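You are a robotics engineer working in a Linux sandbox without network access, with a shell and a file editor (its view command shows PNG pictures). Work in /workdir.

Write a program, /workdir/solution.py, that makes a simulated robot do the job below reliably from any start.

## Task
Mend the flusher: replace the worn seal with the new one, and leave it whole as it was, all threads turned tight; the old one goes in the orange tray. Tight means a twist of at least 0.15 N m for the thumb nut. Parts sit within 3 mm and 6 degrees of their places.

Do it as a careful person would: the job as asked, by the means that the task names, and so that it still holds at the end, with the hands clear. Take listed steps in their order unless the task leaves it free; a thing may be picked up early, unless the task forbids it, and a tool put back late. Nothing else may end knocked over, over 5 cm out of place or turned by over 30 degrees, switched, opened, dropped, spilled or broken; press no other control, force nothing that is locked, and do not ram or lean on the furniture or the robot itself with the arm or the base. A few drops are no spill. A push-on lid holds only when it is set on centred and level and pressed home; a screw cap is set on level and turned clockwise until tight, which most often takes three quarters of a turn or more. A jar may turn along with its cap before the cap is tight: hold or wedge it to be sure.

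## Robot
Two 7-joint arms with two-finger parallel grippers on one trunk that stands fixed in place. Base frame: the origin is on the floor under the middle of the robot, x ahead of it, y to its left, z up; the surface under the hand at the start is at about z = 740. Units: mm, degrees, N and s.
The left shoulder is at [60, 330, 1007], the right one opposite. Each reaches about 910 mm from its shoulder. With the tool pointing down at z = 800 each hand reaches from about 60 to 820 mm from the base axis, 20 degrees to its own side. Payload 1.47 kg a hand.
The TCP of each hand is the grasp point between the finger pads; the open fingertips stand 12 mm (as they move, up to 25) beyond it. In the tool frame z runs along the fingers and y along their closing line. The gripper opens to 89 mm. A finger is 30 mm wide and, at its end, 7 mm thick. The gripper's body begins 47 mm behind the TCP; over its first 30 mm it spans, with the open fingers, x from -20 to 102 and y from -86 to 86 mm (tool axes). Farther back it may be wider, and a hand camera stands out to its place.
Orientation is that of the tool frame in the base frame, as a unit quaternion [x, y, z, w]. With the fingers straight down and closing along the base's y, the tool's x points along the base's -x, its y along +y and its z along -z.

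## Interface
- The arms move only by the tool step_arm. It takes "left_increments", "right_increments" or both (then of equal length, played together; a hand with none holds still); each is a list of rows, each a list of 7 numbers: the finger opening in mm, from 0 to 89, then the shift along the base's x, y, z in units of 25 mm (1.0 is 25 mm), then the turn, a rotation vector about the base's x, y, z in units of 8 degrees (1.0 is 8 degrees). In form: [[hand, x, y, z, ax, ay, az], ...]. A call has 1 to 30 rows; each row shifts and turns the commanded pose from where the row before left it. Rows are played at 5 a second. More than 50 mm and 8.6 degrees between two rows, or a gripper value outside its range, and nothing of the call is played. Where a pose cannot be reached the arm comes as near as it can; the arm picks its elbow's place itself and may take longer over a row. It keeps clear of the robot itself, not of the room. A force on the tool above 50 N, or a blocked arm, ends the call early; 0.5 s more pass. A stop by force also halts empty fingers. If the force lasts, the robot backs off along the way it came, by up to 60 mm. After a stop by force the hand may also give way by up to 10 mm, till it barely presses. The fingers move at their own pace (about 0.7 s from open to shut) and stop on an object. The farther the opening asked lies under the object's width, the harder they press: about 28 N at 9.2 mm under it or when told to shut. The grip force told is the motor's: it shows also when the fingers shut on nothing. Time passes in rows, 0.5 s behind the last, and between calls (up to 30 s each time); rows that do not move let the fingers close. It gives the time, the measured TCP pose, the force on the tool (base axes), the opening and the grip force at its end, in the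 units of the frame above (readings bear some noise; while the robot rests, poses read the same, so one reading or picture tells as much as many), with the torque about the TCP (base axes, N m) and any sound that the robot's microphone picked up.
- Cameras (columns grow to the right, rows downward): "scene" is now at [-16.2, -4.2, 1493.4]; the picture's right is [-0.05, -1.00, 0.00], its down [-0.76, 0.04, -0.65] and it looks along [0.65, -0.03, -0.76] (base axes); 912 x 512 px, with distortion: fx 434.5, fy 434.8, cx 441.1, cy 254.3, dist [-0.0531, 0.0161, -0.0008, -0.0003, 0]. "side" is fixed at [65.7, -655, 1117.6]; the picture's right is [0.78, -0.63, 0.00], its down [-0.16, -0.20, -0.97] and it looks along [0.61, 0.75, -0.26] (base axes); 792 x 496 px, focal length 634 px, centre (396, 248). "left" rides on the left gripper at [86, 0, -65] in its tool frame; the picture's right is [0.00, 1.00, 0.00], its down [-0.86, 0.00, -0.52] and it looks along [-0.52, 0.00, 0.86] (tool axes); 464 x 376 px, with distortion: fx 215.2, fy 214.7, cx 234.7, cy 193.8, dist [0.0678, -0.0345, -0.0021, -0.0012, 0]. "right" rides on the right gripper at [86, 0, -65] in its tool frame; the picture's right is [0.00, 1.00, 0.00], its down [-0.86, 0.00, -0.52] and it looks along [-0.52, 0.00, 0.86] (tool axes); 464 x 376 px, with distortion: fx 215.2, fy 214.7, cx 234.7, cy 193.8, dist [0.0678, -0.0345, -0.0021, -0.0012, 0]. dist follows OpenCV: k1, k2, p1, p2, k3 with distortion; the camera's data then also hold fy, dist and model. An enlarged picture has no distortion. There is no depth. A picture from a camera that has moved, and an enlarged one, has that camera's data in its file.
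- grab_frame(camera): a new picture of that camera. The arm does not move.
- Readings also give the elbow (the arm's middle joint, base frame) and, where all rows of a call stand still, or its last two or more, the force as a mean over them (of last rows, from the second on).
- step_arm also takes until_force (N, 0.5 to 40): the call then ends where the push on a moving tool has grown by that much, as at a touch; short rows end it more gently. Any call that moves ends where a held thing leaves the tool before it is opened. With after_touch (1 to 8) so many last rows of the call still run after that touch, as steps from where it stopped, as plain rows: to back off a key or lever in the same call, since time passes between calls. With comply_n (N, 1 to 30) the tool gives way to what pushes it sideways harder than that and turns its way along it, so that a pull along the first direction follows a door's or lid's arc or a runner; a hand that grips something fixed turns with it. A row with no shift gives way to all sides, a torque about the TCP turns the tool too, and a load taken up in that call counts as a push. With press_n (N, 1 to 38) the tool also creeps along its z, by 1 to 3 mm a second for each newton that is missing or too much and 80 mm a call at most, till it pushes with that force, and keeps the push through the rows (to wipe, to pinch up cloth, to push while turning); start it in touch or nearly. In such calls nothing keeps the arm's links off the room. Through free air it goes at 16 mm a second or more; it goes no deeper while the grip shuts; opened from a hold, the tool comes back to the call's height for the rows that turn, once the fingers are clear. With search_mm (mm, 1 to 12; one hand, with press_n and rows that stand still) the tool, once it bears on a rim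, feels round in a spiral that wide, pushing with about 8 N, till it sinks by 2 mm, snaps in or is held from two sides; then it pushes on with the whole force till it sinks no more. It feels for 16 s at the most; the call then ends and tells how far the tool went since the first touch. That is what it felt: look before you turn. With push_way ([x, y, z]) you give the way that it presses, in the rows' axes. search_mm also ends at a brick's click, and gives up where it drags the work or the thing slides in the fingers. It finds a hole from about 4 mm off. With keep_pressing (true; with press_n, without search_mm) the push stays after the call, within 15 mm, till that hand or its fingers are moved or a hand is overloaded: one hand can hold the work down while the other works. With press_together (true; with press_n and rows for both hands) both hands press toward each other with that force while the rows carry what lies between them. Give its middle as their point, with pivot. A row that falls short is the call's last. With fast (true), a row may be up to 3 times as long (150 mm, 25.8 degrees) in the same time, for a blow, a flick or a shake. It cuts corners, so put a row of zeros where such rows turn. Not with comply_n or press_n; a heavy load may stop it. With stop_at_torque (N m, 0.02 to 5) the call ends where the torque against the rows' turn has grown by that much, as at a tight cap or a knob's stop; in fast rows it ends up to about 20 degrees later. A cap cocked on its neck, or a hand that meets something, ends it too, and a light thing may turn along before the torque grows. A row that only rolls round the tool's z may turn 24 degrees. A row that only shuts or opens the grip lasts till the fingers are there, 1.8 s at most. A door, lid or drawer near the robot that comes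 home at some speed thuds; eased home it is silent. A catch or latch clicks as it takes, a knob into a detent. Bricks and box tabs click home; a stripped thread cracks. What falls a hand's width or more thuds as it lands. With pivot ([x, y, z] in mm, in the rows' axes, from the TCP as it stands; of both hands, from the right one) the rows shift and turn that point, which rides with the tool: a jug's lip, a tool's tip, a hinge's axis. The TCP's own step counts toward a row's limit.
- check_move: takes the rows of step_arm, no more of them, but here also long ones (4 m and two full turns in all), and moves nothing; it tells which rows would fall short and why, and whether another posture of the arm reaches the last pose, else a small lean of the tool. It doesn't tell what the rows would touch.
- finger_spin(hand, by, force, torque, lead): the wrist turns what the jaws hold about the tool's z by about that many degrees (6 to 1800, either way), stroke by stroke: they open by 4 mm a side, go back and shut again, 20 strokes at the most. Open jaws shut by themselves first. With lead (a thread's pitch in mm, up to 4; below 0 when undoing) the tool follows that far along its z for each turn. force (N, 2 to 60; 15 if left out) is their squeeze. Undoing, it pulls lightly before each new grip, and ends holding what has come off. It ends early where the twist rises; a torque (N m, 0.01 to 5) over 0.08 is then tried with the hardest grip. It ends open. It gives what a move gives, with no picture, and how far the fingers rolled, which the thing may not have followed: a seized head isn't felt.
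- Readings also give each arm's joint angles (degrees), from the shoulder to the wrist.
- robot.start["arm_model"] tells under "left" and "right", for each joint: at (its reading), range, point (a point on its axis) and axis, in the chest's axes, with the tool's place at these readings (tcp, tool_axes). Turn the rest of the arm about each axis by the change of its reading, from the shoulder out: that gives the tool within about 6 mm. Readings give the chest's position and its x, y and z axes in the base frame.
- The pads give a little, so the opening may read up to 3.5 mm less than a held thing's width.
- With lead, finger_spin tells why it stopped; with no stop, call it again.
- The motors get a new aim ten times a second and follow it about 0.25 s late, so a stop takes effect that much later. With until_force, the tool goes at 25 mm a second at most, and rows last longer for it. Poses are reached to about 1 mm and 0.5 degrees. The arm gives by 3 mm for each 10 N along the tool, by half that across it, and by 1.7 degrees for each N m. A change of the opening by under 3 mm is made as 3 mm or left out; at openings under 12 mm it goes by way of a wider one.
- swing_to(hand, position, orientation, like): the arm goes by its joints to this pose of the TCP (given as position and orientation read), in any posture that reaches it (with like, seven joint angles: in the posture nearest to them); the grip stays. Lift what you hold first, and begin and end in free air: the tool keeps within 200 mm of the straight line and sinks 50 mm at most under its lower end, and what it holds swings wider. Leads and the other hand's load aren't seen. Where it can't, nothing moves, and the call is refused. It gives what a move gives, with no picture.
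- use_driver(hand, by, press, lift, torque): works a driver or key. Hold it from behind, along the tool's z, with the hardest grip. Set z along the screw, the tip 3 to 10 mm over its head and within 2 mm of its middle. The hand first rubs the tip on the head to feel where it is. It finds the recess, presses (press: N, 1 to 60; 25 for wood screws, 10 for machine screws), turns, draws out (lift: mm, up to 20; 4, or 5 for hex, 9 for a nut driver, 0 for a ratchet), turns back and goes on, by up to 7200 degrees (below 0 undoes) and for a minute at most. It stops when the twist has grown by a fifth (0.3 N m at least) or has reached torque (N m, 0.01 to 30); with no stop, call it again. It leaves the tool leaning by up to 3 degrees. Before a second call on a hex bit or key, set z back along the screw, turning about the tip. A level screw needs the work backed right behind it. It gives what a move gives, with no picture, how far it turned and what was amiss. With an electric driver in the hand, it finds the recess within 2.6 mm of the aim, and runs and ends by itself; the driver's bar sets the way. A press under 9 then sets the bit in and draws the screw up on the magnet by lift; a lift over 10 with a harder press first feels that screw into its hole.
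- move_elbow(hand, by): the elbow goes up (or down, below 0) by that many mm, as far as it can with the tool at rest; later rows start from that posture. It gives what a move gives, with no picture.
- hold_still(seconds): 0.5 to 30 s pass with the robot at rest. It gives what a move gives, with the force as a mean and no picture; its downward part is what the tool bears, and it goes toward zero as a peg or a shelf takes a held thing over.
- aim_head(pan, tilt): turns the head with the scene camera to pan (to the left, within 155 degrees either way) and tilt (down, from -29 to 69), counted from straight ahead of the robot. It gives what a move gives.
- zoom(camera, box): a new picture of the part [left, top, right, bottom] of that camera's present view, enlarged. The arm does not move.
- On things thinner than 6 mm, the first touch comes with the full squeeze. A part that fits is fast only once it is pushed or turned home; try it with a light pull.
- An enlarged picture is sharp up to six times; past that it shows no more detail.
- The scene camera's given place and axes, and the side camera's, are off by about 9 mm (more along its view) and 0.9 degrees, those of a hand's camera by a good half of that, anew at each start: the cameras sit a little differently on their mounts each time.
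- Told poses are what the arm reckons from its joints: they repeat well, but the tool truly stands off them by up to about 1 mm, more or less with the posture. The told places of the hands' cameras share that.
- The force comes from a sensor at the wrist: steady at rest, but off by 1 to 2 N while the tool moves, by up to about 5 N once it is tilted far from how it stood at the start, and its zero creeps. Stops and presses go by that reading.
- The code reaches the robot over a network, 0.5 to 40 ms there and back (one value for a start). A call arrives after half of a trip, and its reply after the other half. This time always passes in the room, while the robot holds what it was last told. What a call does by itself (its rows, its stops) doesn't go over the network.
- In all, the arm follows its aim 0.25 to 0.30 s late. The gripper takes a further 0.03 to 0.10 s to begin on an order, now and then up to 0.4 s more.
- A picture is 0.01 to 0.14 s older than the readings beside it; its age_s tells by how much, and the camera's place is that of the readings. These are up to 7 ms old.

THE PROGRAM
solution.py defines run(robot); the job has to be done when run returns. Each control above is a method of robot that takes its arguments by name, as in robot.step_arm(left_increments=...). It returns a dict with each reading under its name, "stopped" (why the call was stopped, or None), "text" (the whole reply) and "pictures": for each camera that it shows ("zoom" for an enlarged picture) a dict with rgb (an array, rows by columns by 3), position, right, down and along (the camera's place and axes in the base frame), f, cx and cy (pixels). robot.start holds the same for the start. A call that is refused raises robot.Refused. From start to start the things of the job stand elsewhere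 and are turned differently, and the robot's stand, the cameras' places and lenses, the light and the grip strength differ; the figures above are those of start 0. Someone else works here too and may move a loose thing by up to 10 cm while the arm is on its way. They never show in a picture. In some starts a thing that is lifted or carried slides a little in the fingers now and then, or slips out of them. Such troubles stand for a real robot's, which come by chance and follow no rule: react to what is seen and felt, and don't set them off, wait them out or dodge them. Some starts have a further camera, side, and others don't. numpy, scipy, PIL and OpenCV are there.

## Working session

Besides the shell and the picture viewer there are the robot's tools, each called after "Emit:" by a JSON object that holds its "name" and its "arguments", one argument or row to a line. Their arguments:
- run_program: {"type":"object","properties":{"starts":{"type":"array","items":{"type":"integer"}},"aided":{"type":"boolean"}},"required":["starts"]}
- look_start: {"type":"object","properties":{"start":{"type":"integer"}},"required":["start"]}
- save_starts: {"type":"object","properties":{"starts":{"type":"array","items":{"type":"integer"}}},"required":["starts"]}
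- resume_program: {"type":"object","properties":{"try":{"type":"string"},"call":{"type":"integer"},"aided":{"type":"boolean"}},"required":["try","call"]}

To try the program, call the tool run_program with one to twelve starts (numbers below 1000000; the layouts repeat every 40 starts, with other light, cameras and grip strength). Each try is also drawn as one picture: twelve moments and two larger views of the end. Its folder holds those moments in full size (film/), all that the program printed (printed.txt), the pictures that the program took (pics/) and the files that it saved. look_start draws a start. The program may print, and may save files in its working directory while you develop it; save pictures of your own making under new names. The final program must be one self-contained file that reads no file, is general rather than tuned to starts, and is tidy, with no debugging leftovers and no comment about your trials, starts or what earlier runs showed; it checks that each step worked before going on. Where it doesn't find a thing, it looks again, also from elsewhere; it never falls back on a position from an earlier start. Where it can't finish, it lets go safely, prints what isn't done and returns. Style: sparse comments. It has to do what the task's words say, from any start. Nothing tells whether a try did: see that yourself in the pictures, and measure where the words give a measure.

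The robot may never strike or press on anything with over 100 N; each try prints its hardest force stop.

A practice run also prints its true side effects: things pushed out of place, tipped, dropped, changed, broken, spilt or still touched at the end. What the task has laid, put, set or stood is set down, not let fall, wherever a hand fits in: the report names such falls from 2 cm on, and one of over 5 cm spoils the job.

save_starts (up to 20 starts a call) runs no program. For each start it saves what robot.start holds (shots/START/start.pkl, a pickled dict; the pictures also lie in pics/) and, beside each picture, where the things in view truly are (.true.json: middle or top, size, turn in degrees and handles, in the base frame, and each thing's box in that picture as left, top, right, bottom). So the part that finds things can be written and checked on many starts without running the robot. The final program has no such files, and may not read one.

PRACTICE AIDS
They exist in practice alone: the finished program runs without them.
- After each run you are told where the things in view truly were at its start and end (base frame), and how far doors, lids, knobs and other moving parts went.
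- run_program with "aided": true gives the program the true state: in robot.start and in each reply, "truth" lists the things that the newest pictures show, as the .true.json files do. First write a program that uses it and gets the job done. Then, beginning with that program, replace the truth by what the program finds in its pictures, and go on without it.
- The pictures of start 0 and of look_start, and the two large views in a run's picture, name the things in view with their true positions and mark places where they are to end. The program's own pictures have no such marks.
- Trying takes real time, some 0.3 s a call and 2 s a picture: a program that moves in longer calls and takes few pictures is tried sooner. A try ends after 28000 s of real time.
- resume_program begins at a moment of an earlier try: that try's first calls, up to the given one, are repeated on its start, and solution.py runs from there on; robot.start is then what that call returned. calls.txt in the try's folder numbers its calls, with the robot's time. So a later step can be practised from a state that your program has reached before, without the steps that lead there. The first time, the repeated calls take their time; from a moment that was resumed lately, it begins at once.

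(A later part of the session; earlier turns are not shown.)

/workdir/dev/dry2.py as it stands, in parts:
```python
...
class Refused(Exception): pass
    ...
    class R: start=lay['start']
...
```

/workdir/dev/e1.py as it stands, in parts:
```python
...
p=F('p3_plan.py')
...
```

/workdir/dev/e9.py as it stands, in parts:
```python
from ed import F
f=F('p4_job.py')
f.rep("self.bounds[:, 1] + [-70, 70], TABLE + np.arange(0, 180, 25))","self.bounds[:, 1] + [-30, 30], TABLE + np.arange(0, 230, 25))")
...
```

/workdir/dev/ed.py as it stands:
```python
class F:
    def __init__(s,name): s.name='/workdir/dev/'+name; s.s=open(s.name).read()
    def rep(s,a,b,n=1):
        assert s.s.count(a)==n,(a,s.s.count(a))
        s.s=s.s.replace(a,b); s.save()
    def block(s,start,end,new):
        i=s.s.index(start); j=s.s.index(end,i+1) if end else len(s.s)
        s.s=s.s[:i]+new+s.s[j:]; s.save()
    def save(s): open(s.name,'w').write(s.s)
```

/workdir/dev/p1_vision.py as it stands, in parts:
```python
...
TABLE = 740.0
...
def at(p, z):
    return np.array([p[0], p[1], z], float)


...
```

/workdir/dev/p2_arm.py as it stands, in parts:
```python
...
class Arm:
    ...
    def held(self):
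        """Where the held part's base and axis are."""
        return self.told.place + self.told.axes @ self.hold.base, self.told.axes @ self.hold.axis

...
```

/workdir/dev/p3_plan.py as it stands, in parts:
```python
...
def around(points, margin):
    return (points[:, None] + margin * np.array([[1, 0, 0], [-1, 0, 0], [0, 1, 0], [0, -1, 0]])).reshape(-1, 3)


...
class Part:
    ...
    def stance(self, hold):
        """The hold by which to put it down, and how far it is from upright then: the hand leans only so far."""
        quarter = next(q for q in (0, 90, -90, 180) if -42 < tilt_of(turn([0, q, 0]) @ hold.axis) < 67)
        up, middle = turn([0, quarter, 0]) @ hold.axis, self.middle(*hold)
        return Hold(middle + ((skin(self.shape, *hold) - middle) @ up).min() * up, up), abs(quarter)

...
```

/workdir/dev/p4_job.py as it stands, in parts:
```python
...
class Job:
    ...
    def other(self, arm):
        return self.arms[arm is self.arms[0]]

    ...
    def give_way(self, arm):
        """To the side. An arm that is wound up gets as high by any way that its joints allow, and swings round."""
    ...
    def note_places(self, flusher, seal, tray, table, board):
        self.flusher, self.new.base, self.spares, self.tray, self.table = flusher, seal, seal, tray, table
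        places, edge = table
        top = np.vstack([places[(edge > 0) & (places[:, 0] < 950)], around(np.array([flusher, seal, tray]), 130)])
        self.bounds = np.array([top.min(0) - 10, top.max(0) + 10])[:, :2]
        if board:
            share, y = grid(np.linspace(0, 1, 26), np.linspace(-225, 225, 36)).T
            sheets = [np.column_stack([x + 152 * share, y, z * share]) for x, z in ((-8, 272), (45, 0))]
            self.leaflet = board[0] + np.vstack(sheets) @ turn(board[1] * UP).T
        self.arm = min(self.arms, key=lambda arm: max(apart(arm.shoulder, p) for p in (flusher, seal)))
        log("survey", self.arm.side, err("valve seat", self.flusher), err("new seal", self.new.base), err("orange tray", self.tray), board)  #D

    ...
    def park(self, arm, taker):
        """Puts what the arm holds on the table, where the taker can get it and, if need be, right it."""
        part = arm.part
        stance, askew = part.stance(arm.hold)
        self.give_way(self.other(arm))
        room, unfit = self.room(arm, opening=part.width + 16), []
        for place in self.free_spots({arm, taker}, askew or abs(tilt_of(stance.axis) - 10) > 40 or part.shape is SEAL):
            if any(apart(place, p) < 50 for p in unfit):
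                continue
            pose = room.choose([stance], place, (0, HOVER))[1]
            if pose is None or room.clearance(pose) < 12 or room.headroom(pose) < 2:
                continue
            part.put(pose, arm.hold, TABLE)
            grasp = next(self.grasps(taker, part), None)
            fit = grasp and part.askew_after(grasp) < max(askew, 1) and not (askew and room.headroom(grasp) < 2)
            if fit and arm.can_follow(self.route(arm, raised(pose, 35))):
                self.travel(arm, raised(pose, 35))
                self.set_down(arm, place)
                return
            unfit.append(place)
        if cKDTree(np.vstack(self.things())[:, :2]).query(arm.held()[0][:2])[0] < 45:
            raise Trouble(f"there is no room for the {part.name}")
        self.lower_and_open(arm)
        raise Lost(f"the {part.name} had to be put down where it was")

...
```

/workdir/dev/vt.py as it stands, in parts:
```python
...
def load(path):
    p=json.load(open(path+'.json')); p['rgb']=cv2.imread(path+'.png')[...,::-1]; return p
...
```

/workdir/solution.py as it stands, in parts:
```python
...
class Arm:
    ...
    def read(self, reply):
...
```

```bash
cd /workdir/dev; cat p1_vision.py
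```

```text
"""Mend the flusher: take it apart, change the seal, build it up again."""
from collections import namedtuple

import cv2
import numpy as np
from scipy.spatial import cKDTree
from scipy.spatial.transform import Rotation

UP = np.array([0.0, 0.0, 1.0])
TABLE = 740.0
# how far the robot's own stand reaches ahead
STAND = 250.0


def unit(v):
    v = np.asarray(v, float)
    return v / np.maximum(np.linalg.norm(v, axis=-1, keepdims=True), 1e-9)


def turn(degrees):
    return cv2.Rodrigues(np.radians(np.asarray(degrees, float)))[0]


def rotvec(matrix):
    return Rotation.from_matrix(matrix).as_rotvec(degrees=True)


def at(p, z):
    return np.array([p[0], p[1], z], float)


def apart(a, b):
    return float(np.hypot(a[0] - b[0], a[1] - b[1]))


def lean(axis):
    return float(np.degrees(np.arccos(np.clip(axis[2], -1, 1))))


def frame_of(axis):
    side = unit(np.cross([0, 1, 0] if abs(axis[1]) < 0.9 else [1, 0, 0], axis))
    return np.column_stack([side, np.cross(axis, side), axis])


def grid(*ranges):
    return np.stack(np.meshgrid(*ranges, indexing="ij"), -1).reshape(-1, len(ranges))


def span(reach, step):
    n = int(round(reach / step))
    return np.arange(-n, n + 1) * float(step)


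# ---------------------------------------------------------------- shapes

# bore and mouth: the radii of the holes in its upper and its lower face
Drum = namedtuple("Drum", "r low high bevel bore mouth", defaults=(0.0, 0.0, 0.0))


class Shape:
    """A round body as a stack of drums, from the middle of its underside; screens only hide its edges."""

    def __init__(self, *drums, screens=(), squash=np.eye(3)):
        self.drums, self.screens, self.squash = drums, screens, squash
        self.height = max(d.high for d in drums)
        self.radius = max(d.r for d in drums)
        self.brim = max((d.high for d in drums if d.r > 20), default=0)

    def __add__(self, other):
        return Shape(*self.drums, *other.drums)

    def raised(self, z):
        return Shape(*(d._replace(low=d.low + z, high=d.high + z) for d in self.drums))

    def amid(self, other):
        return Shape(*self.drums, screens=other.drums)

    def squeezed(self, axes, share):
        """Narrower along the y of these axes."""
        return Shape(*self.drums, squash=axes @ np.diag([1.0, share, 1.0]) @ axes.T)

    def hides(self, points, eye):
        way = eye - points
        rise = np.where(np.abs(way[:, 2]) < 1e-6, 1e-6, way[:, 2])
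        nearest = -(points[:, :2] * way[:, :2]).sum(1) / ((way[:, :2] ** 2).sum(1) + 1e-9)
        z = points[:, 2] + 0.05 * np.sign(rise)
        hidden = np.zeros(len(points), bool)
        for d in self.drums + self.screens:
            for r, low, high in ((d.r, d.low + d.bevel, d.high - d.bevel), (d.r - d.bevel, d.low, d.high)):
                a, b = (low - z) / rise, (high - z) / rise
                first, last = np.maximum(np.minimum(a, b), 0), np.maximum(a, b)
                t = np.clip(nearest, first, last)[:, None]
                hidden |= (last > first) & (np.linalg.norm(points[:, :2] + t * way[:, :2], axis=1) < r - 0.05)
        return hidden

    def outline(self, base, axis, eye, gap):
        """Points and tangents of the edges that can be seen from the eye."""
        frame = frame_of(axis)
        eye = (eye - base) @ frame
        points, tangents = [], []
        for d in self.drums:
            rims = {(d.mouth, d.low), (d.r, d.low + d.bevel), (d.r, d.high - d.bevel), (d.r - d.bevel, d.high),
                    (d.bore, d.high)}
            for r, z in sorted(rims):
                if r > 0:
                    a = np.linspace(0, 2 * np.pi, max(12, int(2 * np.pi * np.sqrt(12 * r) / gap)), endpoint=False)
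                    points.append(np.column_stack([r * np.cos(a), r * np.sin(a), np.full(len(a), z)]))
                    tangents.append(np.column_stack([-np.sin(a), np.cos(a), 0 * a]))
            away = np.hypot(*eye[:2])
            if away > 1.2 * d.r:
                z = np.arange(d.low + d.bevel + gap / 2, d.high - d.bevel, 1.5 * gap)
                for a in np.arctan2(eye[1], eye[0]) + np.array([1, -1]) * np.arccos(d.r / away):
                    points.append(np.column_stack([0 * z + d.r * np.cos(a), 0 * z + d.r * np.sin(a), z]))
                    tangents.append(np.tile(UP, (len(z), 1)))
        points, tangents = np.vstack(points), np.vstack(tangents)
        seen = ~self.hides(points, eye)
        return base + points[seen] @ frame.T @ self.squash, tangents[seen] @ frame.T @ self.squash


SEAT = Shape(Drum(56, 0, 18, 2), Drum(34.7, 31, 35), Drum(25.25, 35, 41, 1.7), Drum(16, 41, 50), Drum(4, 50, 146, 1.2))
SEAL = Shape(Drum(24, 0, 6, 0.9, 5.9, 5.9))
TUBE = Shape(Drum(22, 0, 4, 0, 0, 4.9), Drum(16, 4, 16), Drum(12, 16, 54, 1.2, 4.9))
FLOAT = Shape(Drum(22, 0, 28, 2, 12.75, 12.75))
CAGE = Shape(Drum(29, 0, 83, 1.25, 4.8, 26))
NUT = Shape(Drum(14.6, 0, 12, 0.5, 4.6, 4.6))
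CAP = Shape(Drum(11, 0, 17, 1.2, 0, 4.2))


# ---------------------------------------------------------------- pictures

def fingertip(opening):
    """How far the fingertips stand beyond the TCP."""
    return float(np.interp(opening, [0, 22, 30, 45, 58, 75, 89], [25.0, 25.3, 25.0, 23.7, 21.7, 17.4, 12.7]))


class View:
    """A picture with its camera; mount is the camera's shift and turn from its told place."""

    def __init__(self, picture, mount=None):
        self.rgb = np.ascontiguousarray(picture["rgb"]).astype(np.float32)
        self.told = np.array(picture["position"], float)
        self.told_axes = Rotation.from_matrix(
            np.column_stack([picture["right"], picture["down"], picture["along"]])).as_matrix()
        self.f = np.array([picture["f"], picture.get("fy", picture["f"])], float)
        self.c = np.array([picture["cx"], picture["cy"]], float) - 0.5
        self.dist = np.array(picture.get("dist", np.zeros(5)), float)
        self.size = np.array(self.rgb.shape[1::-1])
        self.fingers = self.load = None
        self.fields = {}
        self.smooth = cv2.GaussianBlur(self.rgb, (0, 0), 0.9)
        self.set_mount(np.zeros(6) if mount is None else mount)

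    def set_mount(self, mount):
        self.eye = self.told + self.told_axes @ mount[:3]
        self.axes = self.told_axes @ turn(mount[3:])

    def project(self, points):
        q = (points - self.eye) @ self.axes
        depth = np.maximum(q[..., 2], 1e-3)
        x, y = q[..., 0] / depth, q[..., 1] / depth
        if self.dist.any():
            k1, k2, p1, p2, k3 = self.dist
            r2 = np.minimum(x * x + y * y, 2.5)
            s = 1 + r2 * (k1 + r2 * (k2 + r2 * k3))
            x, y = x * s + 2 * p1 * x * y + p2 * (r2 + 2 * x * x), y * s + p1 * (r2 + 2 * y * y) + 2 * p2 * x * y
        return np.stack([x, y], -1) * self.f + self.c

    def on_level(self, pixel, z):
        lens = np.array([[self.f[0], 0, self.c[0]], [0, self.f[1], self.c[1]], [0, 0, 1]])
        ray = self.axes @ np.append(cv2.undistortPoints(np.array([[pixel]], float), lens, self.dist), 1)
        return self.eye + ray * (z - self.eye[2]) / min(ray[2], -1e-3)

    def scale(self, point):
        """Pixels a millimetre."""
        return self.f[0] / max((point - self.eye) @ self.axes[:, 2], 20)

    def inside(self, pixels, margin=2):
        return ((pixels >= margin) & (pixels < self.size - 1 - margin)).all(-1)

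    def behind_hand(self, points):
        hidden = np.zeros(len(points), bool)
        if self.load is not None:
            shape, base, axis = self.load
            hidden |= shape.hides((points - base) @ frame_of(axis), (self.eye - base) @ frame_of(axis))
        if self.fingers is not None:
            place, axes, opening = self.fingers
            p, eye = (points - place) @ axes, (self.eye - place) @ axes
            for x in np.linspace(-15, 15, 7):
                t = (x - p[:, 0]) / np.where(np.abs(eye[0] - p[:, 0]) < 1e-3, 1e-3, eye[0] - p[:, 0])
                q = p + t[:, None] * (eye - p)
                out = np.abs(q[:, 1]) - opening / 2
                hidden |= (t > 0) & (t < 1) & (q[:, 2] < fingertip(opening)) & (out > 0.3) & (out < 16)
        return hidden

    def edges_of(self, shape, base, axis, gap):
        """The shape's edge points, their pixels and their normals in the picture."""
        points, tangents = shape.outline(base, axis, self.eye, gap)
        pixels = self.project(points)
        way = unit(self.project(points + 0.2 * tangents) - pixels)
        seen = ~self.behind_hand(points)
        return points[seen], pixels[seen], np.column_stack([-way[:, 1], way[:, 0]])[seen]

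    def field(self, blur):
        """Each pixel's edge direction as a doubled angle, of length 1 on a clear edge."""
        blur = round(max(blur, 0.8) * 4) / 4
        if blur not in self.fields:
            soft = cv2.GaussianBlur(self.rgb, (0, 0), blur)
            gx, gy = (cv2.Sobel(soft, cv2.CV_32F, i, 1 - i) * (blur / 8) for i in (1, 0))
            xx, xy, yy = (gx * gx).sum(2), (gx * gy).sum(2), (gy * gy).sum(2)
            floor = 6.0 + 6 * np.median((xx + yy)[::3, ::3])
            self.fields[blur] = ((xx - yy + 2j * xy) / (xx + yy + floor)).astype(np.complex64)
        return self.fields[blur]

    def agreement(self, pixels, normals, blur):
        ij = np.clip(np.rint(pixels), 0, self.size - 1).astype(int)
        value = (self.field(blur)[ij[..., 1], ij[..., 0]] * (normals[..., 0] - 1j * normals[..., 1]) ** 2).real
        return value * self.inside(pixels)

    def offsets(self, pixels, normals, reach, blur):
        """How far along each normal the nearest good edge lies, and how clear it is."""
        steps = span(reach + 1.5, 0.5)
        line = (pixels[:, None] + steps[:, None] * normals[:, None]).astype(np.float32)
        colour = cv2.remap(self.smooth, line[..., 0], line[..., 1], cv2.INTER_CUBIC, borderMode=cv2.BORDER_REPLICATE)
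        slope = np.linalg.norm(colour[:, 2:] - colour[:, :-2], axis=2)
        before, middle, after = slope[:, :-2], slope[:, 1:-1], slope[:, 2:]
        steps = steps[2:-2]
        clear = np.clip(self.agreement(line[:, 2:-2], normals[:, None], blur), 0, 1)
        merit = ((middle >= before) & (middle > after)) * clear * middle ** 0.3 * np.exp(-(steps / reach) ** 2)
        k, n = merit.argmax(1), np.arange(len(pixels))
        bend = np.minimum(before[n, k] - 2 * middle[n, k] + after[n, k], -1e-6)
        fine = np.clip(0.25 * (before[n, k] - after[n, k]) / bend, -0.25, 0.25)
        return steps[k] + fine, clear[n, k] * (merit[n, k] > 0)

    def worst_edges(self, shape, base, axis):
        """How well those of the shape's edges show that run in the direction in which they show least."""
        _, pixels, normals = self.edges_of(shape, base, axis, 1.2)
        zoom = max(1.0, 0.2 * self.scale(base))
        miss, clear = self.offsets(pixels, normals, 1.5 * zoom, np.clip(0.4 * self.scale(base), 1, 2))
        ways = np.radians(np.arange(0, 180, 15))
        weights = (normals @ [np.cos(ways), np.sin(ways)]) ** 4
        return float(((clear * np.exp(-(miss / zoom / 1.3) ** 2)) @ weights / weights.sum(0)).min())

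    def colour_at(self, points):
        ij = np.clip(np.rint(self.project(points)), 0, self.size - 1).astype(int)
        return self.smooth[ij[..., 1], ij[..., 0]]


Fit = namedtuple("Fit", "base axis score mount")


def sweep(view, shape, base, axis, shifts, step):
    """How well the shape's edges agree with the picture at each shift from base."""
    scale = view.scale(base)
    points, _, normals = view.edges_of(shape, base, axis, max(3.0, shape.radius / 6))
    if len(points) < 12:
        return np.zeros(len(shifts))
    scores = []
    for part in np.array_split(shifts, 1 + len(shifts) * len(points) // 150000):
        pixels = view.project(points + part[:, None])
        count = np.maximum(view.inside(pixels).sum(1), 0.6 * len(points))
        scores.append(view.agreement(pixels, normals, 0.5 * step * scale).sum(1) / count)
    return np.concatenate(scores)


def refine(views, shape, base, axis=UP, give=(5, 5, 0), tip=0.0, mount=None, loose=0.0, reaches=(4, 3, 2, 1.5, 1.5)):
    """Least squares on edges. give (mm), tip (degrees) and loose (the mount) say how far each may be off."""
    sigma = np.concatenate([give, [tip] * 3, loose * np.array([3.5, 3.5, 3.5, 0.4, 0.4, 0.4])])
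    x = np.zeros(12)
    if loose:
        x[6:] = mount
    score = 0.0
    for reach in reaches:
        rows, misses, weights, hits = [], [], [], []
        here, way = base + x[:3], turn(x[3:6]) @ axis
        for view in views:
            if loose:
                view.set_mount(x[6:])
            points, pixels, normals = view.edges_of(shape, here, way, 1.2)
            seen = view.inside(pixels, 4)
            if seen.sum() < 20:
                continue
            points, pixels, normals = points[seen], pixels[seen], normals[seen]
            scale = view.scale(here + shape.height / 2 * way)
            zoom = max(1.0, 0.2 * scale)
            miss, clear = view.offsets(pixels, normals, reach * zoom, np.clip(0.4 * scale, 1, 2))
            miss = miss / zoom
            q = (points - view.eye) @ view.axes
            g = np.column_stack([normals, -(normals * q[:, :2]).sum(1) / q[:, 2]]) * view.f[0] / q[:, 2:] / zoom
            world = g @ view.axes.T
            rows.append(np.hstack([world, np.radians(np.cross(points - here, world)), -g, np.radians(np.cross(g, q))]))
            misses.append(miss)
            weights.append(clear * 120 / len(miss))
            hits.append(np.mean(clear * np.exp(-(miss / 1.3) ** 2)))
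        if not rows:
            return Fit(here, way, 0.0, mount)
        rows, misses, weights = np.vstack(rows) * sigma, np.concatenate(misses), np.concatenate(weights)
        held = np.divide(x, sigma, out=np.zeros(12), where=sigma > 0)
        change = np.zeros(12)
        for _ in range(4):
            w = weights / (1 + ((misses - rows @ change) / (0.4 * reach)) ** 2)
            change = np.linalg.solve(rows.T @ (rows * w[:, None]) + np.eye(12), rows.T @ (w * misses) - held)
        x += change * sigma
        score = float(np.mean(hits))
    return Fit(base + x[:3], turn(x[3:6]) @ axis, score, x[6:] if loose else mount)


def search(view, shape, centre, radius, depth=0.0, axis=UP, tip=0.0, keep=3):
    """Fits of the shape within radius of centre and depth of its height, the best first."""
    step = max(1.0, 1.3 / view.scale(centre), radius / 90)
    tile = min(radius, 24.0)
    local = grid(span(tile, step), span(tile, step), span(depth, 1.5 * step))
    places, scores = [], []
    for shift in grid(*[span(np.ceil(radius / (2 * tile) - 0.5) * 2 * tile, 2 * tile)] * 2, [0.0]):
        ends = view.project(centre + shift + np.outer([0, shape.height], axis))
        if np.linalg.norm(shift) < radius + 1.42 * tile and view.inside(ends, -tile * view.scale(centre)).any():
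            places.append(centre + shift + local)
            scores.append(sweep(view, shape, centre + shift, axis, local, step))
    if not places:
        return []
    places, scores = np.vstack(places), np.concatenate(scores)
    fits = []
    for _ in range(keep):
        best = places[scores.argmax()]
        scores[np.linalg.norm(places - best, axis=1) < 3 * step] = -1
        near = grid(*[span(1.5 * step, step / 3)] * 2, span(min(depth, 1.5 * step), step / 2))
        best = best + near[sweep(view, shape, best, axis, near, step / 3).argmax()]
        fits.append(refine([view], shape, best, axis, (5, 5, min(depth, 5)), tip))
    return sorted(fits, key=lambda fit: -fit.score)


def ring_in(view, centre, radius):
    """How clearly a fine level ring shows round centre, counting only what shows on opposite sides at once."""
    a = np.linspace(0, 2 * np.pi, 48, endpoint=False)
    centres = centre + grid(span(1, 0.1), span(1, 0.1), [0.0])[:, None]
    clear = []
    for r in (radius, radius + 0.7):
        pixels = view.project(centres + r * np.column_stack([np.cos(a), np.sin(a), 0 * a]))
        way = unit(np.roll(pixels, -1, 1) - np.roll(pixels, 1, 1))
        clear.append(np.maximum(view.agreement(pixels, np.stack([-way[..., 1], way[..., 0]], -1), 1.5), 0))
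    return float(np.minimum(*np.split(np.maximum(clear[0] - clear[1], 0), 2, axis=1)).mean(1).max())


# ---------------------------------------------------------------- colours, tray, leaflet and table

# lowest hue, highest hue, lowest saturation
COLOURS = {"blue": (203, 232, 0.42), "green": (85, 145, 0.42), "yellow": (36, 62, 0.55),
           "orange": (15, 36, 0.52), "red": (345, 373, 0.5)}


def coloured(rgb, colour, glare=0.0):
    hsv = cv2.cvtColor(np.clip(rgb, 0, 255).reshape(-1, 1, 3) / np.float32(255), cv2.COLOR_RGB2HSV)
    hue, saturation, value = np.moveaxis(hsv.reshape(rgb.shape), -1, 0)
    if colour == "dark":
        return (saturation < 0.45) & (value < 0.52)
    if colour == "white":
        return (saturation < 0.3) & (value > 0.2)
    low, high, least = COLOURS[colour]
    return ((hue - low) % 360 < high - low) & (saturation > least - glare) & (value > 0.13)


def patches(view, colour, z, area):
    """Places at height z of the colour's patches that are about that large (mm2), the likeliest first."""
    mask = cv2.morphologyEx(coloured(view.smooth, colour).astype(np.uint8), cv2.MORPH_CLOSE, np.ones((3, 3)))
    count, _, stats, middles = cv2.connectedComponentsWithStats(mask)
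    found = []
    for i in range(1, count):
        if stats[i, 4] >= 6:
            place = view.on_level(middles[i], z)
            misfit = abs(np.log(stats[i, 4] / view.scale(place) ** 2 / area))
            if misfit < 1.0 and 150 < place[0] < 1000 and abs(place[1]) < 850:
                found.append((misfit, place))
    return [place for _, place in sorted(found, key=lambda item: item[0])]


def from_above(view, centre, reach, step):
    """The picture laid on the level of centre: places, colours and what is in view."""
    side = span(reach, step)
    places = (centre + grid(side, side, [0.0])).reshape(len(side), len(side), 3)
    pixels = view.project(places).astype(np.float32)
    return places, cv2.remap(view.smooth, pixels[..., 0], pixels[..., 1], cv2.INTER_LINEAR), view.inside(pixels)


def tray_in(view, near, reach):
    """The middle of what shows of the orange tray, at its floor, and whether that is all of it."""
    places, rgb, seen = from_above(view, at(near, TABLE + 20), reach + 100, 2.0)
    mask = cv2.morphologyEx((coloured(rgb, "orange") & seen).astype(np.uint8), cv2.MORPH_OPEN, np.ones((4, 4)))
    _, labels, stats, _ = cv2.connectedComponentsWithStats(mask)
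    points = places[(mask > 0) & (stats[labels, 4] > 100)][:, :2]
    if len(points):
        points = points[np.linalg.norm(points - np.median(points, axis=0), axis=1) < 135]
    if len(points) < 400:
        return None, False
    middle, sides, _ = cv2.minAreaRect(points.astype(np.float32))
    return at(middle, TABLE + 4), 110 < min(sides) and max(sides) < 160


LEAFLET = np.array([[0, -210, 2], [0, 210, 2], [152, 210, 264], [152, -210, 264]], float)


def leaflet_in(view, flusher):
    """The place and heading of the leaflet's leaning board, which faces the flusher."""
    sides = np.roll(LEAFLET, -1, 0) - LEAFLET
    points = (LEAFLET[:, None] + np.linspace(0.05, 0.95, 10)[:, None] * sides[:, None]).reshape(-1, 3)

    def rate(places, heading, blur):
        pixels = view.project(places[:, None] + points @ turn(heading * UP).T).reshape(len(places), 4, 10, 2)
        way = unit(pixels[:, :, -1:] - pixels[:, :, :1])
        return view.agreement(pixels, np.stack([-way[..., 1], way[..., 0]], -1), blur).mean((1, 2))

    rough = []
    for heading in range(0, 360, 3):
        places = at(flusher, TABLE) + grid(np.arange(70.0, 520, 10), span(400, 12), [0.0]) @ turn(heading * UP).T
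        places = places[(places[:, 0] > 250) & (places[:, 0] < 1100)]
        if len(places):
            scores = rate(places, heading, 2.5)
            rough += [(scores[i], heading, places[i]) for i in np.argsort(-scores)[:4]]
    best = (0.0, 0.0, None)
    for _, heading, place in sorted(rough, key=lambda item: -item[0])[:40]:
        places = place + grid(span(15, 3), span(15, 3), [0.0])
        for h in heading + span(2, 1):
            scores = rate(places, h, 1.0)
            best = max(best, (scores.max(), h, places[scores.argmax()]), key=lambda item: item[0])
    return (best[2], best[1]) if best[0] > 0.33 else None


def bare_table(view, near):
    """Places on the table, and for each how far the nearest thing, edge or hidden spot is."""
    step = 5.0
    places, rgb, seen = from_above(view, np.array([600.0, 0.0, TABLE]), 850, step)
    levels = np.log(rgb + 8)
    tint = levels - levels.mean(2, keepdims=True)
    close = np.linalg.norm(places - at(near, TABLE), axis=2) < 250
    light = levels.mean(2) - np.median(levels.mean(2)[close & seen])
    mask = seen & (np.linalg.norm(tint - np.median(tint[close & seen], axis=0), axis=2) < 0.055)
    mask &= (light > -0.95) & (light < 0.4) & (places[..., 0] > STAND)
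    mask &= cv2.morphologyEx(cv2.blur(light, (3, 3)), cv2.MORPH_GRADIENT, np.ones((4, 4))) < 0.1
    mask = cv2.morphologyEx(cv2.medianBlur(mask.astype(np.uint8), 3), cv2.MORPH_OPEN, np.ones((9, 9)))
    _, labels = cv2.connectedComponents(mask, connectivity=4)
    table = labels == 1 + np.bincount(labels[close], minlength=2)[1:].argmax()
    room = step * cv2.distanceTransform(table.astype(np.uint8), cv2.DIST_L2, 5)
    return places[::4, ::4].reshape(-1, 3), room[::4, ::4].ravel()
```

```bash
cd /workdir/dev; python3 dry2.py 133 | head -30 | cut -c1-200; python3 - <<'E'
import pickle,numpy as np
np.set_printoptions(precision=0,suppress=True)
L=pickle.load(open('layouts.pkl','rb')); R=pickle.load(open('real.pkl','rb'))
for s in sorted(R):
    l=L[s%40]; (p,e),b=R[s]; t=p[(e>0)&(p[:,0]<950)]
    ys=[l[k][1] for k in('flusher','seal','tray')]
    print(s,l['flusher'][:2],l['seal'][:2],l['tray'][:2],'table y',t[:,1].min(),t[:,1].max(),'margins',round(min(ys)-t[:,1].min()),round(t[:,1].max()-max(ys)))
E
```

```text
    grip right rod cap [ 656. -115.  876.] tilt 0 swing 0
    down right rod cap [ 670. -270.  740.] [ 0.  0. 10.]
    grip right thumb nut [ 656. -115.  858.] tilt 0 swing 0
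    down right thumb nut [ 670. -350.  740.] [ 0.  0. 10.]
    grip right valve cage [ 656. -115.  775.] tilt 0 swing 0
    down right valve cage [ 470. -490.  740.] [ 0.  0. 10.]
    grip right float [ 656. -115.  812.] tilt 0 swing 0
    down right float [ 730. -310.  740.] [ 0.  0. 10.]
    grip right lift tube [ 656. -115.  796.] tilt 0 swing 0
    down right lift tube [ 730. -230.  740.] [ 0.  0. 10.]
    grip right worn seal [ 656. -115.  790.] tilt 34 swing 65
    down right worn seal [410. 150. 740.] [ 0.  0. 10.]
    second arm
    grip left worn seal [410. 150. 740.] tilt 38 swing 65
    down left worn seal [530. 330. 740.] [ 0.  0. 10.]
    grip left worn seal [530. 330. 740.] tilt 38 swing -65
    down left worn seal [530. 330. 740.] [ 0.  0. 10.]
    grip left worn seal [530. 330. 740.] tilt 38 swing -65
    down left worn seal [530. 330. 740.] [ 0.  0. 10.]
    grip left worn seal [530. 330. 740.] tilt 38 swing -65
    down left worn seal [530. 330. 740.] [ 0.  0. 10.]
    grip left worn seal [530. 330. 740.] tilt 38 swing -65
    down left worn seal [530. 330. 740.] [ 0.  0. 10.]
    grip left worn seal [530. 330. 740.] tilt 38 swing -65
    down left worn seal [530. 330. 740.] [ 0.  0. 10.]
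    grip left worn seal [530. 330. 740.] tilt 38 swing -65
    down left worn seal [530. 330. 740.] [ 0.  0. 10.]
    grip left worn seal [530. 330. 740.] tilt 38 swing -65
    down left worn seal [530. 330. 740.] [ 0.  0. 10.]
    grip left worn seal [530. 330. 740.] tilt 38 swing -65
50 [699. -96.] [ 742. -518.] [686. 122.] table y -790.0 370.0 margins 272 248
53 [ 656. -115.] [ 699. -523.] [653. 106.] table y -750.0 370.0 margins 227 264
54 [643. 248.] [676. 409.] [ 682. -179.] table y -450.0 670.0 margins 271 261
62 [707. 189.] [716. 432.] [ 710. -184.] table y -450.0 690.0 margins 266 258
63 [580. 225.] [660. 351.] [ 697. -246.] table y -490.0 690.0 margins 244 339
66 [546.  95.] [805. 454.] [ 728. -170.] table y -390.0 750.0 margins 220 296
67 [676.  93.] [778. 331.] [ 757. -232.] table y -490.0 670.0 margins 258 339
68 [648. 139.] [729. 419.] [ 695. -180.] table y -490.0 670.0 margins 310 251
71 [577. 235.] [618. 457.] [ 636. -116.] table y -430.0 730.0 margins 314 273
72 [667.   7.] [635. 420.] [ 686. -172.] table y -490.0 670.0 margins 318 250
76 [589.  12.] [634. 326.] [ 591. -229.] table y -490.0 650.0 margins 261 324
79 [535.  81.] [692. 502.] [ 665. -157.] table y -390.0 750.0 margins 233 248
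80 [621. 203.] [638. 368.] [ 595. -285.] table y -570.0 610.0 margins 285 242
81 [580. 204.] [621. 349.] [ 597. -309.] table y -550.0 610.0 margins 241 261
82 [513. 275.] [640. 441.] [ 627. -190.] table y -430.0 690.0 margins 240 249
83 [493. -13.] [712. 362.] [ 718. -264.] table y -510.0 630.0 margins 246 268
85 [492. 195.] [669. 329.] [ 667. -206.] table y -510.0 650.0 margins 304 321
86 [547.  66.] [738. 477.] [ 771. -133.] table y -410.0 750.0 margins 277 273
90 [699. -96.] [ 742. -518.] [686. 122.] table y -770.0 430.0 margins 252 308
91 [534. 312.] [634. 465.] [ 653. -104.] table y -430.0 750.0 margins 326 285
96 [708. 110.] [695. 433.] [ 750. -143.] table y -390.0 750.0 margins 247 317
98 [501. 102.] [688. 492.] [ 693. -163.] table y -390.0 730.0 margins 227 238
99 [525. 264.] [645. 464.] [ 700. -169.] table y -390.0 750.0 margins 221 286
100 [696. 130.] [690. 357.] [ 647. -239.] table y -470.0 670.0 margins 231 313
103 [580. 225.] [660. 351.] [ 697. -246.] table y -510.0 650.0 margins 264 299
105 [539. 123.] [600. 517.] [ 593. -115.] table y -370.0 770.0 margins 255 253
110 [569. 357.] [668. 502.] [679. -75.] table y -370.0 790.0 margins 295 288
114 [ 662. -174.] [ 633. -403.] [627. 151.] table y -690.0 470.0 margins 287 319
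120 [621. 203.] [638. 368.] [ 595. -285.] table y -550.0 610.0 margins 265 242
121 [580. 204.] [621. 349.] [ 597. -309.] table y -570.0 590.0 margins 261 241
122 [513. 275.] [640. 441.] [ 627. -190.] table y -470.0 710.0 margins 280 269
123 [493. -13.] [712. 362.] [ 718. -264.] table y -510.0 650.0 margins 246 288
124 [499.  89.] [592. 313.] [ 609. -265.] table y -550.0 590.0 margins 285 277
125 [492. 195.] [669. 329.] [ 667. -206.] table y -490.0 670.0 margins 284 341
126 [547.  66.] [738. 477.] [ 771. -133.] table y -390.0 750.0 margins 257 273
127 [692. 178.] [653. 378.] [ 610. -221.] table y -490.0 670.0 margins 269 292
128 [718. 232.] [652. 396.] [ 652. -124.] table y -430.0 730.0 margins 306 334
129 [568. 302.] [637. 471.] [ 596. -110.] table y -330.0 790.0 margins 220 319
130 [699. -96.] [ 742. -518.] [686. 122.] table y -730.0 410.0 margins 212 288
131 [534. 312.] [634. 465.] [ 653. -104.] table y -390.0 770.0 margins 286 305
132 [625. 112.] [682. 299.] [ 650. -279.] table y -550.0 610.0 margins 271 311
133 [ 656. -115.] [ 699. -523.] [653. 106.] table y -770.0 390.0 margins 247 284
134 [643. 248.] [676. 409.] [ 682. -179.] table y -470.0 710.0 margins 291 301
135 [546. 134.] [671. 541.] [ 605. -114.] table y -350.0 770.0 margins 236 229
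136 [708. 110.] [695. 433.] [ 750. -143.] table y -410.0 750.0 margins 267 317
137 [384. 101.] [619. 488.] [704. -72.] table y -350.0 810.0 margins 278 322
138 [501. 102.] [688. 492.] [ 693. -163.] table y -390.0 770.0 margins 227 278
139 [525. 264.] [645. 464.] [ 700. -169.] table y -370.0 790.0 margins 201 326
140 [696. 130.] [690. 357.] [ 647. -239.] table y -510.0 670.0 margins 271 313
141 [611. 262.] [642. 425.] [ 642. -152.] table y -450.0 730.0 margins 298 305
142 [707. 189.] [716. 432.] [ 710. -184.] table y -450.0 730.0 margins 266 298
143 [580. 225.] [660. 351.] [ 697. -246.] table y -510.0 650.0 margins 264 299
144 [484. 371.] [615. 489.] [ 627. -147.] table y -390.0 770.0 margins 243 281
145 [539. 123.] [600. 517.] [ 593. -115.] table y -390.0 790.0 margins 275 273
146 [546.  95.] [805. 454.] [ 728. -170.] table y -390.0 730.0 margins 220 276
147 [676.  93.] [778. 331.] [ 757. -232.] table y -490.0 650.0 margins 258 319
148 [648. 139.] [729. 419.] [ 695. -180.] table y -490.0 690.0 margins 310 271
149 [720. 193.] [732. 377.] [ 644. -188.] table y -490.0 630.0 margins 302 253
150 [569. 357.] [668. 502.] [679. -75.] table y -390.0 770.0 margins 315 268
151 [577. 235.] [618. 457.] [ 636. -116.] table y -450.0 730.0 margins 334 273
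152 [667.   7.] [635. 420.] [ 686. -172.] table y -510.0 690.0 margins 338 270
153 [690. 179.] [624. 329.] [ 669. -278.] table y -530.0 590.0 margins 252 261
154 [ 662. -174.] [ 633. -403.] [627. 151.] table y -730.0 450.0 margins 327 299
155 [ 664. -158.] [ 619. -388.] [600. 199.] table y -710.0 430.0 margins 322 231
156 [589.  12.] [634. 326.] [ 591. -229.] table y -470.0 650.0 margins 241 324
157 [ 472. -101.] [592. 330.] [ 705. -300.] table y -530.0 610.0 margins 230 280
158 [ 709. -134.] [ 628. -584.] [702. 121.] table y -770.0 370.0 margins 186 249
159 [535.  81.] [692. 502.] [ 665. -157.] table y -390.0 750.0 margins 233 248
170 [699. -96.] [ 742. -518.] [686. 122.] table y -770.0 390.0 margins 252 268
173 [ 656. -115.] [ 699. -523.] [653. 106.] table y -730.0 430.0 margins 207 324
178 [501. 102.] [688. 492.] [ 693. -163.] table y -390.0 770.0 margins 227 278
190 [569. 357.] [668. 502.] [679. -75.] table y -410.0 750.0 margins 335 248
193 [690. 179.] [624. 329.] [ 669. -278.] table y -550.0 590.0 margins 272 261
194 [ 662. -174.] [ 633. -403.] [627. 151.] table y -690.0 450.0 margins 287 299
198 [ 709. -134.] [ 628. -584.] [702. 121.] table y -810.0 350.0 margins 226 229
```

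```bash
cd /workdir/dev; for m in 170 200 230; do sed -i -E "s/lay\[\"tray\"\]\]\),[0-9]+\)/lay[\"tray\"]]),$m)/" dry2.py; echo $m; python3 dry2.py "[130,133,134,135,138,154,155,158,157]" | cut -c1-200 | grep -v "ok picks 12 .*\[\]"; done
```

```text
170
133/0 FAIL the work doesn't get on picks 59 len 20 cpu 30 []
200
133/0 FAIL the work doesn't get on picks 59 len 19 cpu 20 []
230
```

```bash
cd /workdir/dev; PYTHONPATH=. python3 - <<'E'
from ed import F
f=F('p4_job.py')
f.rep("around(np.array([flusher, seal, tray]), 130)])","around(np.array([flusher, seal, tray]), 170)])")
f.rep('''        stance, askew = part.stance(arm.hold)
        self.give_way(self.other(arm))
''','''        stance, askew = part.stance(arm.hold)
        if not askew:
            self.bad_spots.append(at(arm.held()[0], TABLE)[None])
        self.give_way(self.other(arm))
''')
E
sed -i -E "s/lay\[\"tray\"\]\]\),[0-9]+\)/lay[\"tray\"]]),170)/" dry2.py;  python3 dry2.py "[130,133,134,135,138,154,155,158,157]" | cut -c1-200;  python3 dry.py "sorted(REAL)" | cut -c1-200 | grep -v "ok picks 12 .*\[\]"
```

```text
130/0 ok picks 12 len 14 cpu 4 []
133/0 ok picks 16 len 18 cpu 11 []
134/0 ok picks 12 len 11 cpu 4 []
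135/0 ok picks 12 len 11 cpu 2 []
138/0 ok picks 12 len 11 cpu 2 []
154/0 ok picks 12 len 15 cpu 5 []
155/0 ok picks 12 len 13 cpu 3 []
158/0 ok picks 12 len 15 cpu 3 []
157/0 ok picks 12 len 12 cpu 2 []
114/0 ok picks 13 len 17 cpu 15 []
194/0 ok picks 13 len 17 cpu 8 []
```

```bash
cd /workdir/dev; python3 dry.py 114 | cut -c1-200; mkdir -p /tmp/old; cp bak10/p*.py dry.py dbg.py layouts.pkl real.pkl /tmp/old/; cd /tmp/old; python3 dry.py 114 | sed -n 9,18p | cut -c1-200
```

```text
    grip right rod cap [ 662. -174.  876.] tilt 0 swing 0
    down right rod cap [650. -30. 740.] [ 0.  0. 10.]
    grip right thumb nut [ 662. -174.  858.] tilt 0 swing 0
    down right thumb nut [ 470. -490.  740.] [ 0.  0. 10.]
    grip right valve cage [ 662. -174.  775.] tilt 0 swing 0
    down right valve cage [ 730. -270.  740.] [ 0.  0. 10.]
    grip right float [ 662. -174.  812.] tilt 0 swing 0
    down right float [ 470. -590.  740.] [ 0.  0. 10.]
    grip right lift tube [ 662. -174.  796.] tilt 0 swing 0
    down right lift tube [ 370. -510.  740.] [ 0.  0. 10.]
    grip right worn seal [ 662. -174.  790.] tilt 34 swing 65
    down right worn seal [450. 230. 740.] [ 0.  0. 10.]
    second arm
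    grip left worn seal [450. 230. 740.] tilt 46 swing -20
    down left worn seal [627. 151. 744.] [ 0.  0. 10.]
    grip right new seal [ 633. -403.  754.] tilt 34 swing 40
    grip right lift tube [ 370. -510.  740.] tilt 0 swing 0
    grip right float [ 470. -590.  740.] tilt 0 swing 0
    grip right valve cage [ 730. -270.  740.] tilt 0 swing 0
    grip right thumb nut [ 470. -490.  740.] tilt 0 swing 0
    grip right rod cap [650. -30. 740.] tilt 0 swing 0
114/0 ok picks 13 len 17 cpu 14 []
    grip right lift tube [ 662. -174.  796.] tilt 0 swing 0
    down right lift tube [ 370. -510.  740.] [ 0.  0. 10.]
    grip right worn seal [ 662. -174.  790.] tilt 34 swing 65
    down right worn seal [450. 230. 740.] [ 0.  0. 10.]
    second arm
    grip left worn seal [450. 230. 740.] tilt 46 swing -20
    down left worn seal [627. 151. 744.] [ 0.  0. 10.]
    grip right new seal [ 633. -403.  754.] tilt 34 swing 40
    grip right lift tube [ 370. -510.  740.] tilt 0 swing 0
    grip right float [ 470. -590.  740.] tilt 0 swing 0
```

```bash
cd /workdir/dev; python3 build.py final; awk 'length>120{print FILENAME": "FNR": "length}' ../solution.py; grep -n "#D\|log(\|keep(\|err(" ../solution.py; cp ../solution.py final_059.py; python3 - <<'E'
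import ast,re,collections
s=open('/workdir/solution.py').read(); t=ast.parse(s)
names=collections.Counter(re.findall(r'[A-Za-z_]\w*',s))
for n in ast.walk(t):
    if isinstance(n,(ast.FunctionDef,ast.ClassDef)) and names[n.name]<2: print('unused',n.name)
    if isinstance(n,ast.Assign):
        for x in ast.walk(n.targets[0]):
            k=getattr(x,'id',getattr(x,'attr',None))
            if k and names[k]<2: print('unused var',k)
    if isinstance(n,ast.FunctionDef):
        body=ast.unparse(n)
        for a in n.args.args:
            if a.arg!='self' and len(re.findall(r'\b'+a.arg+r'\b',body))<2: print('unused arg',n.name,a.arg)
E
```

```text
1724 lines
369:            misfit = abs(np.log(stats[i, 4] / view.scale(place) ** 2 / area))
430:    levels = np.log(rgb + 8)
unused __add__
```

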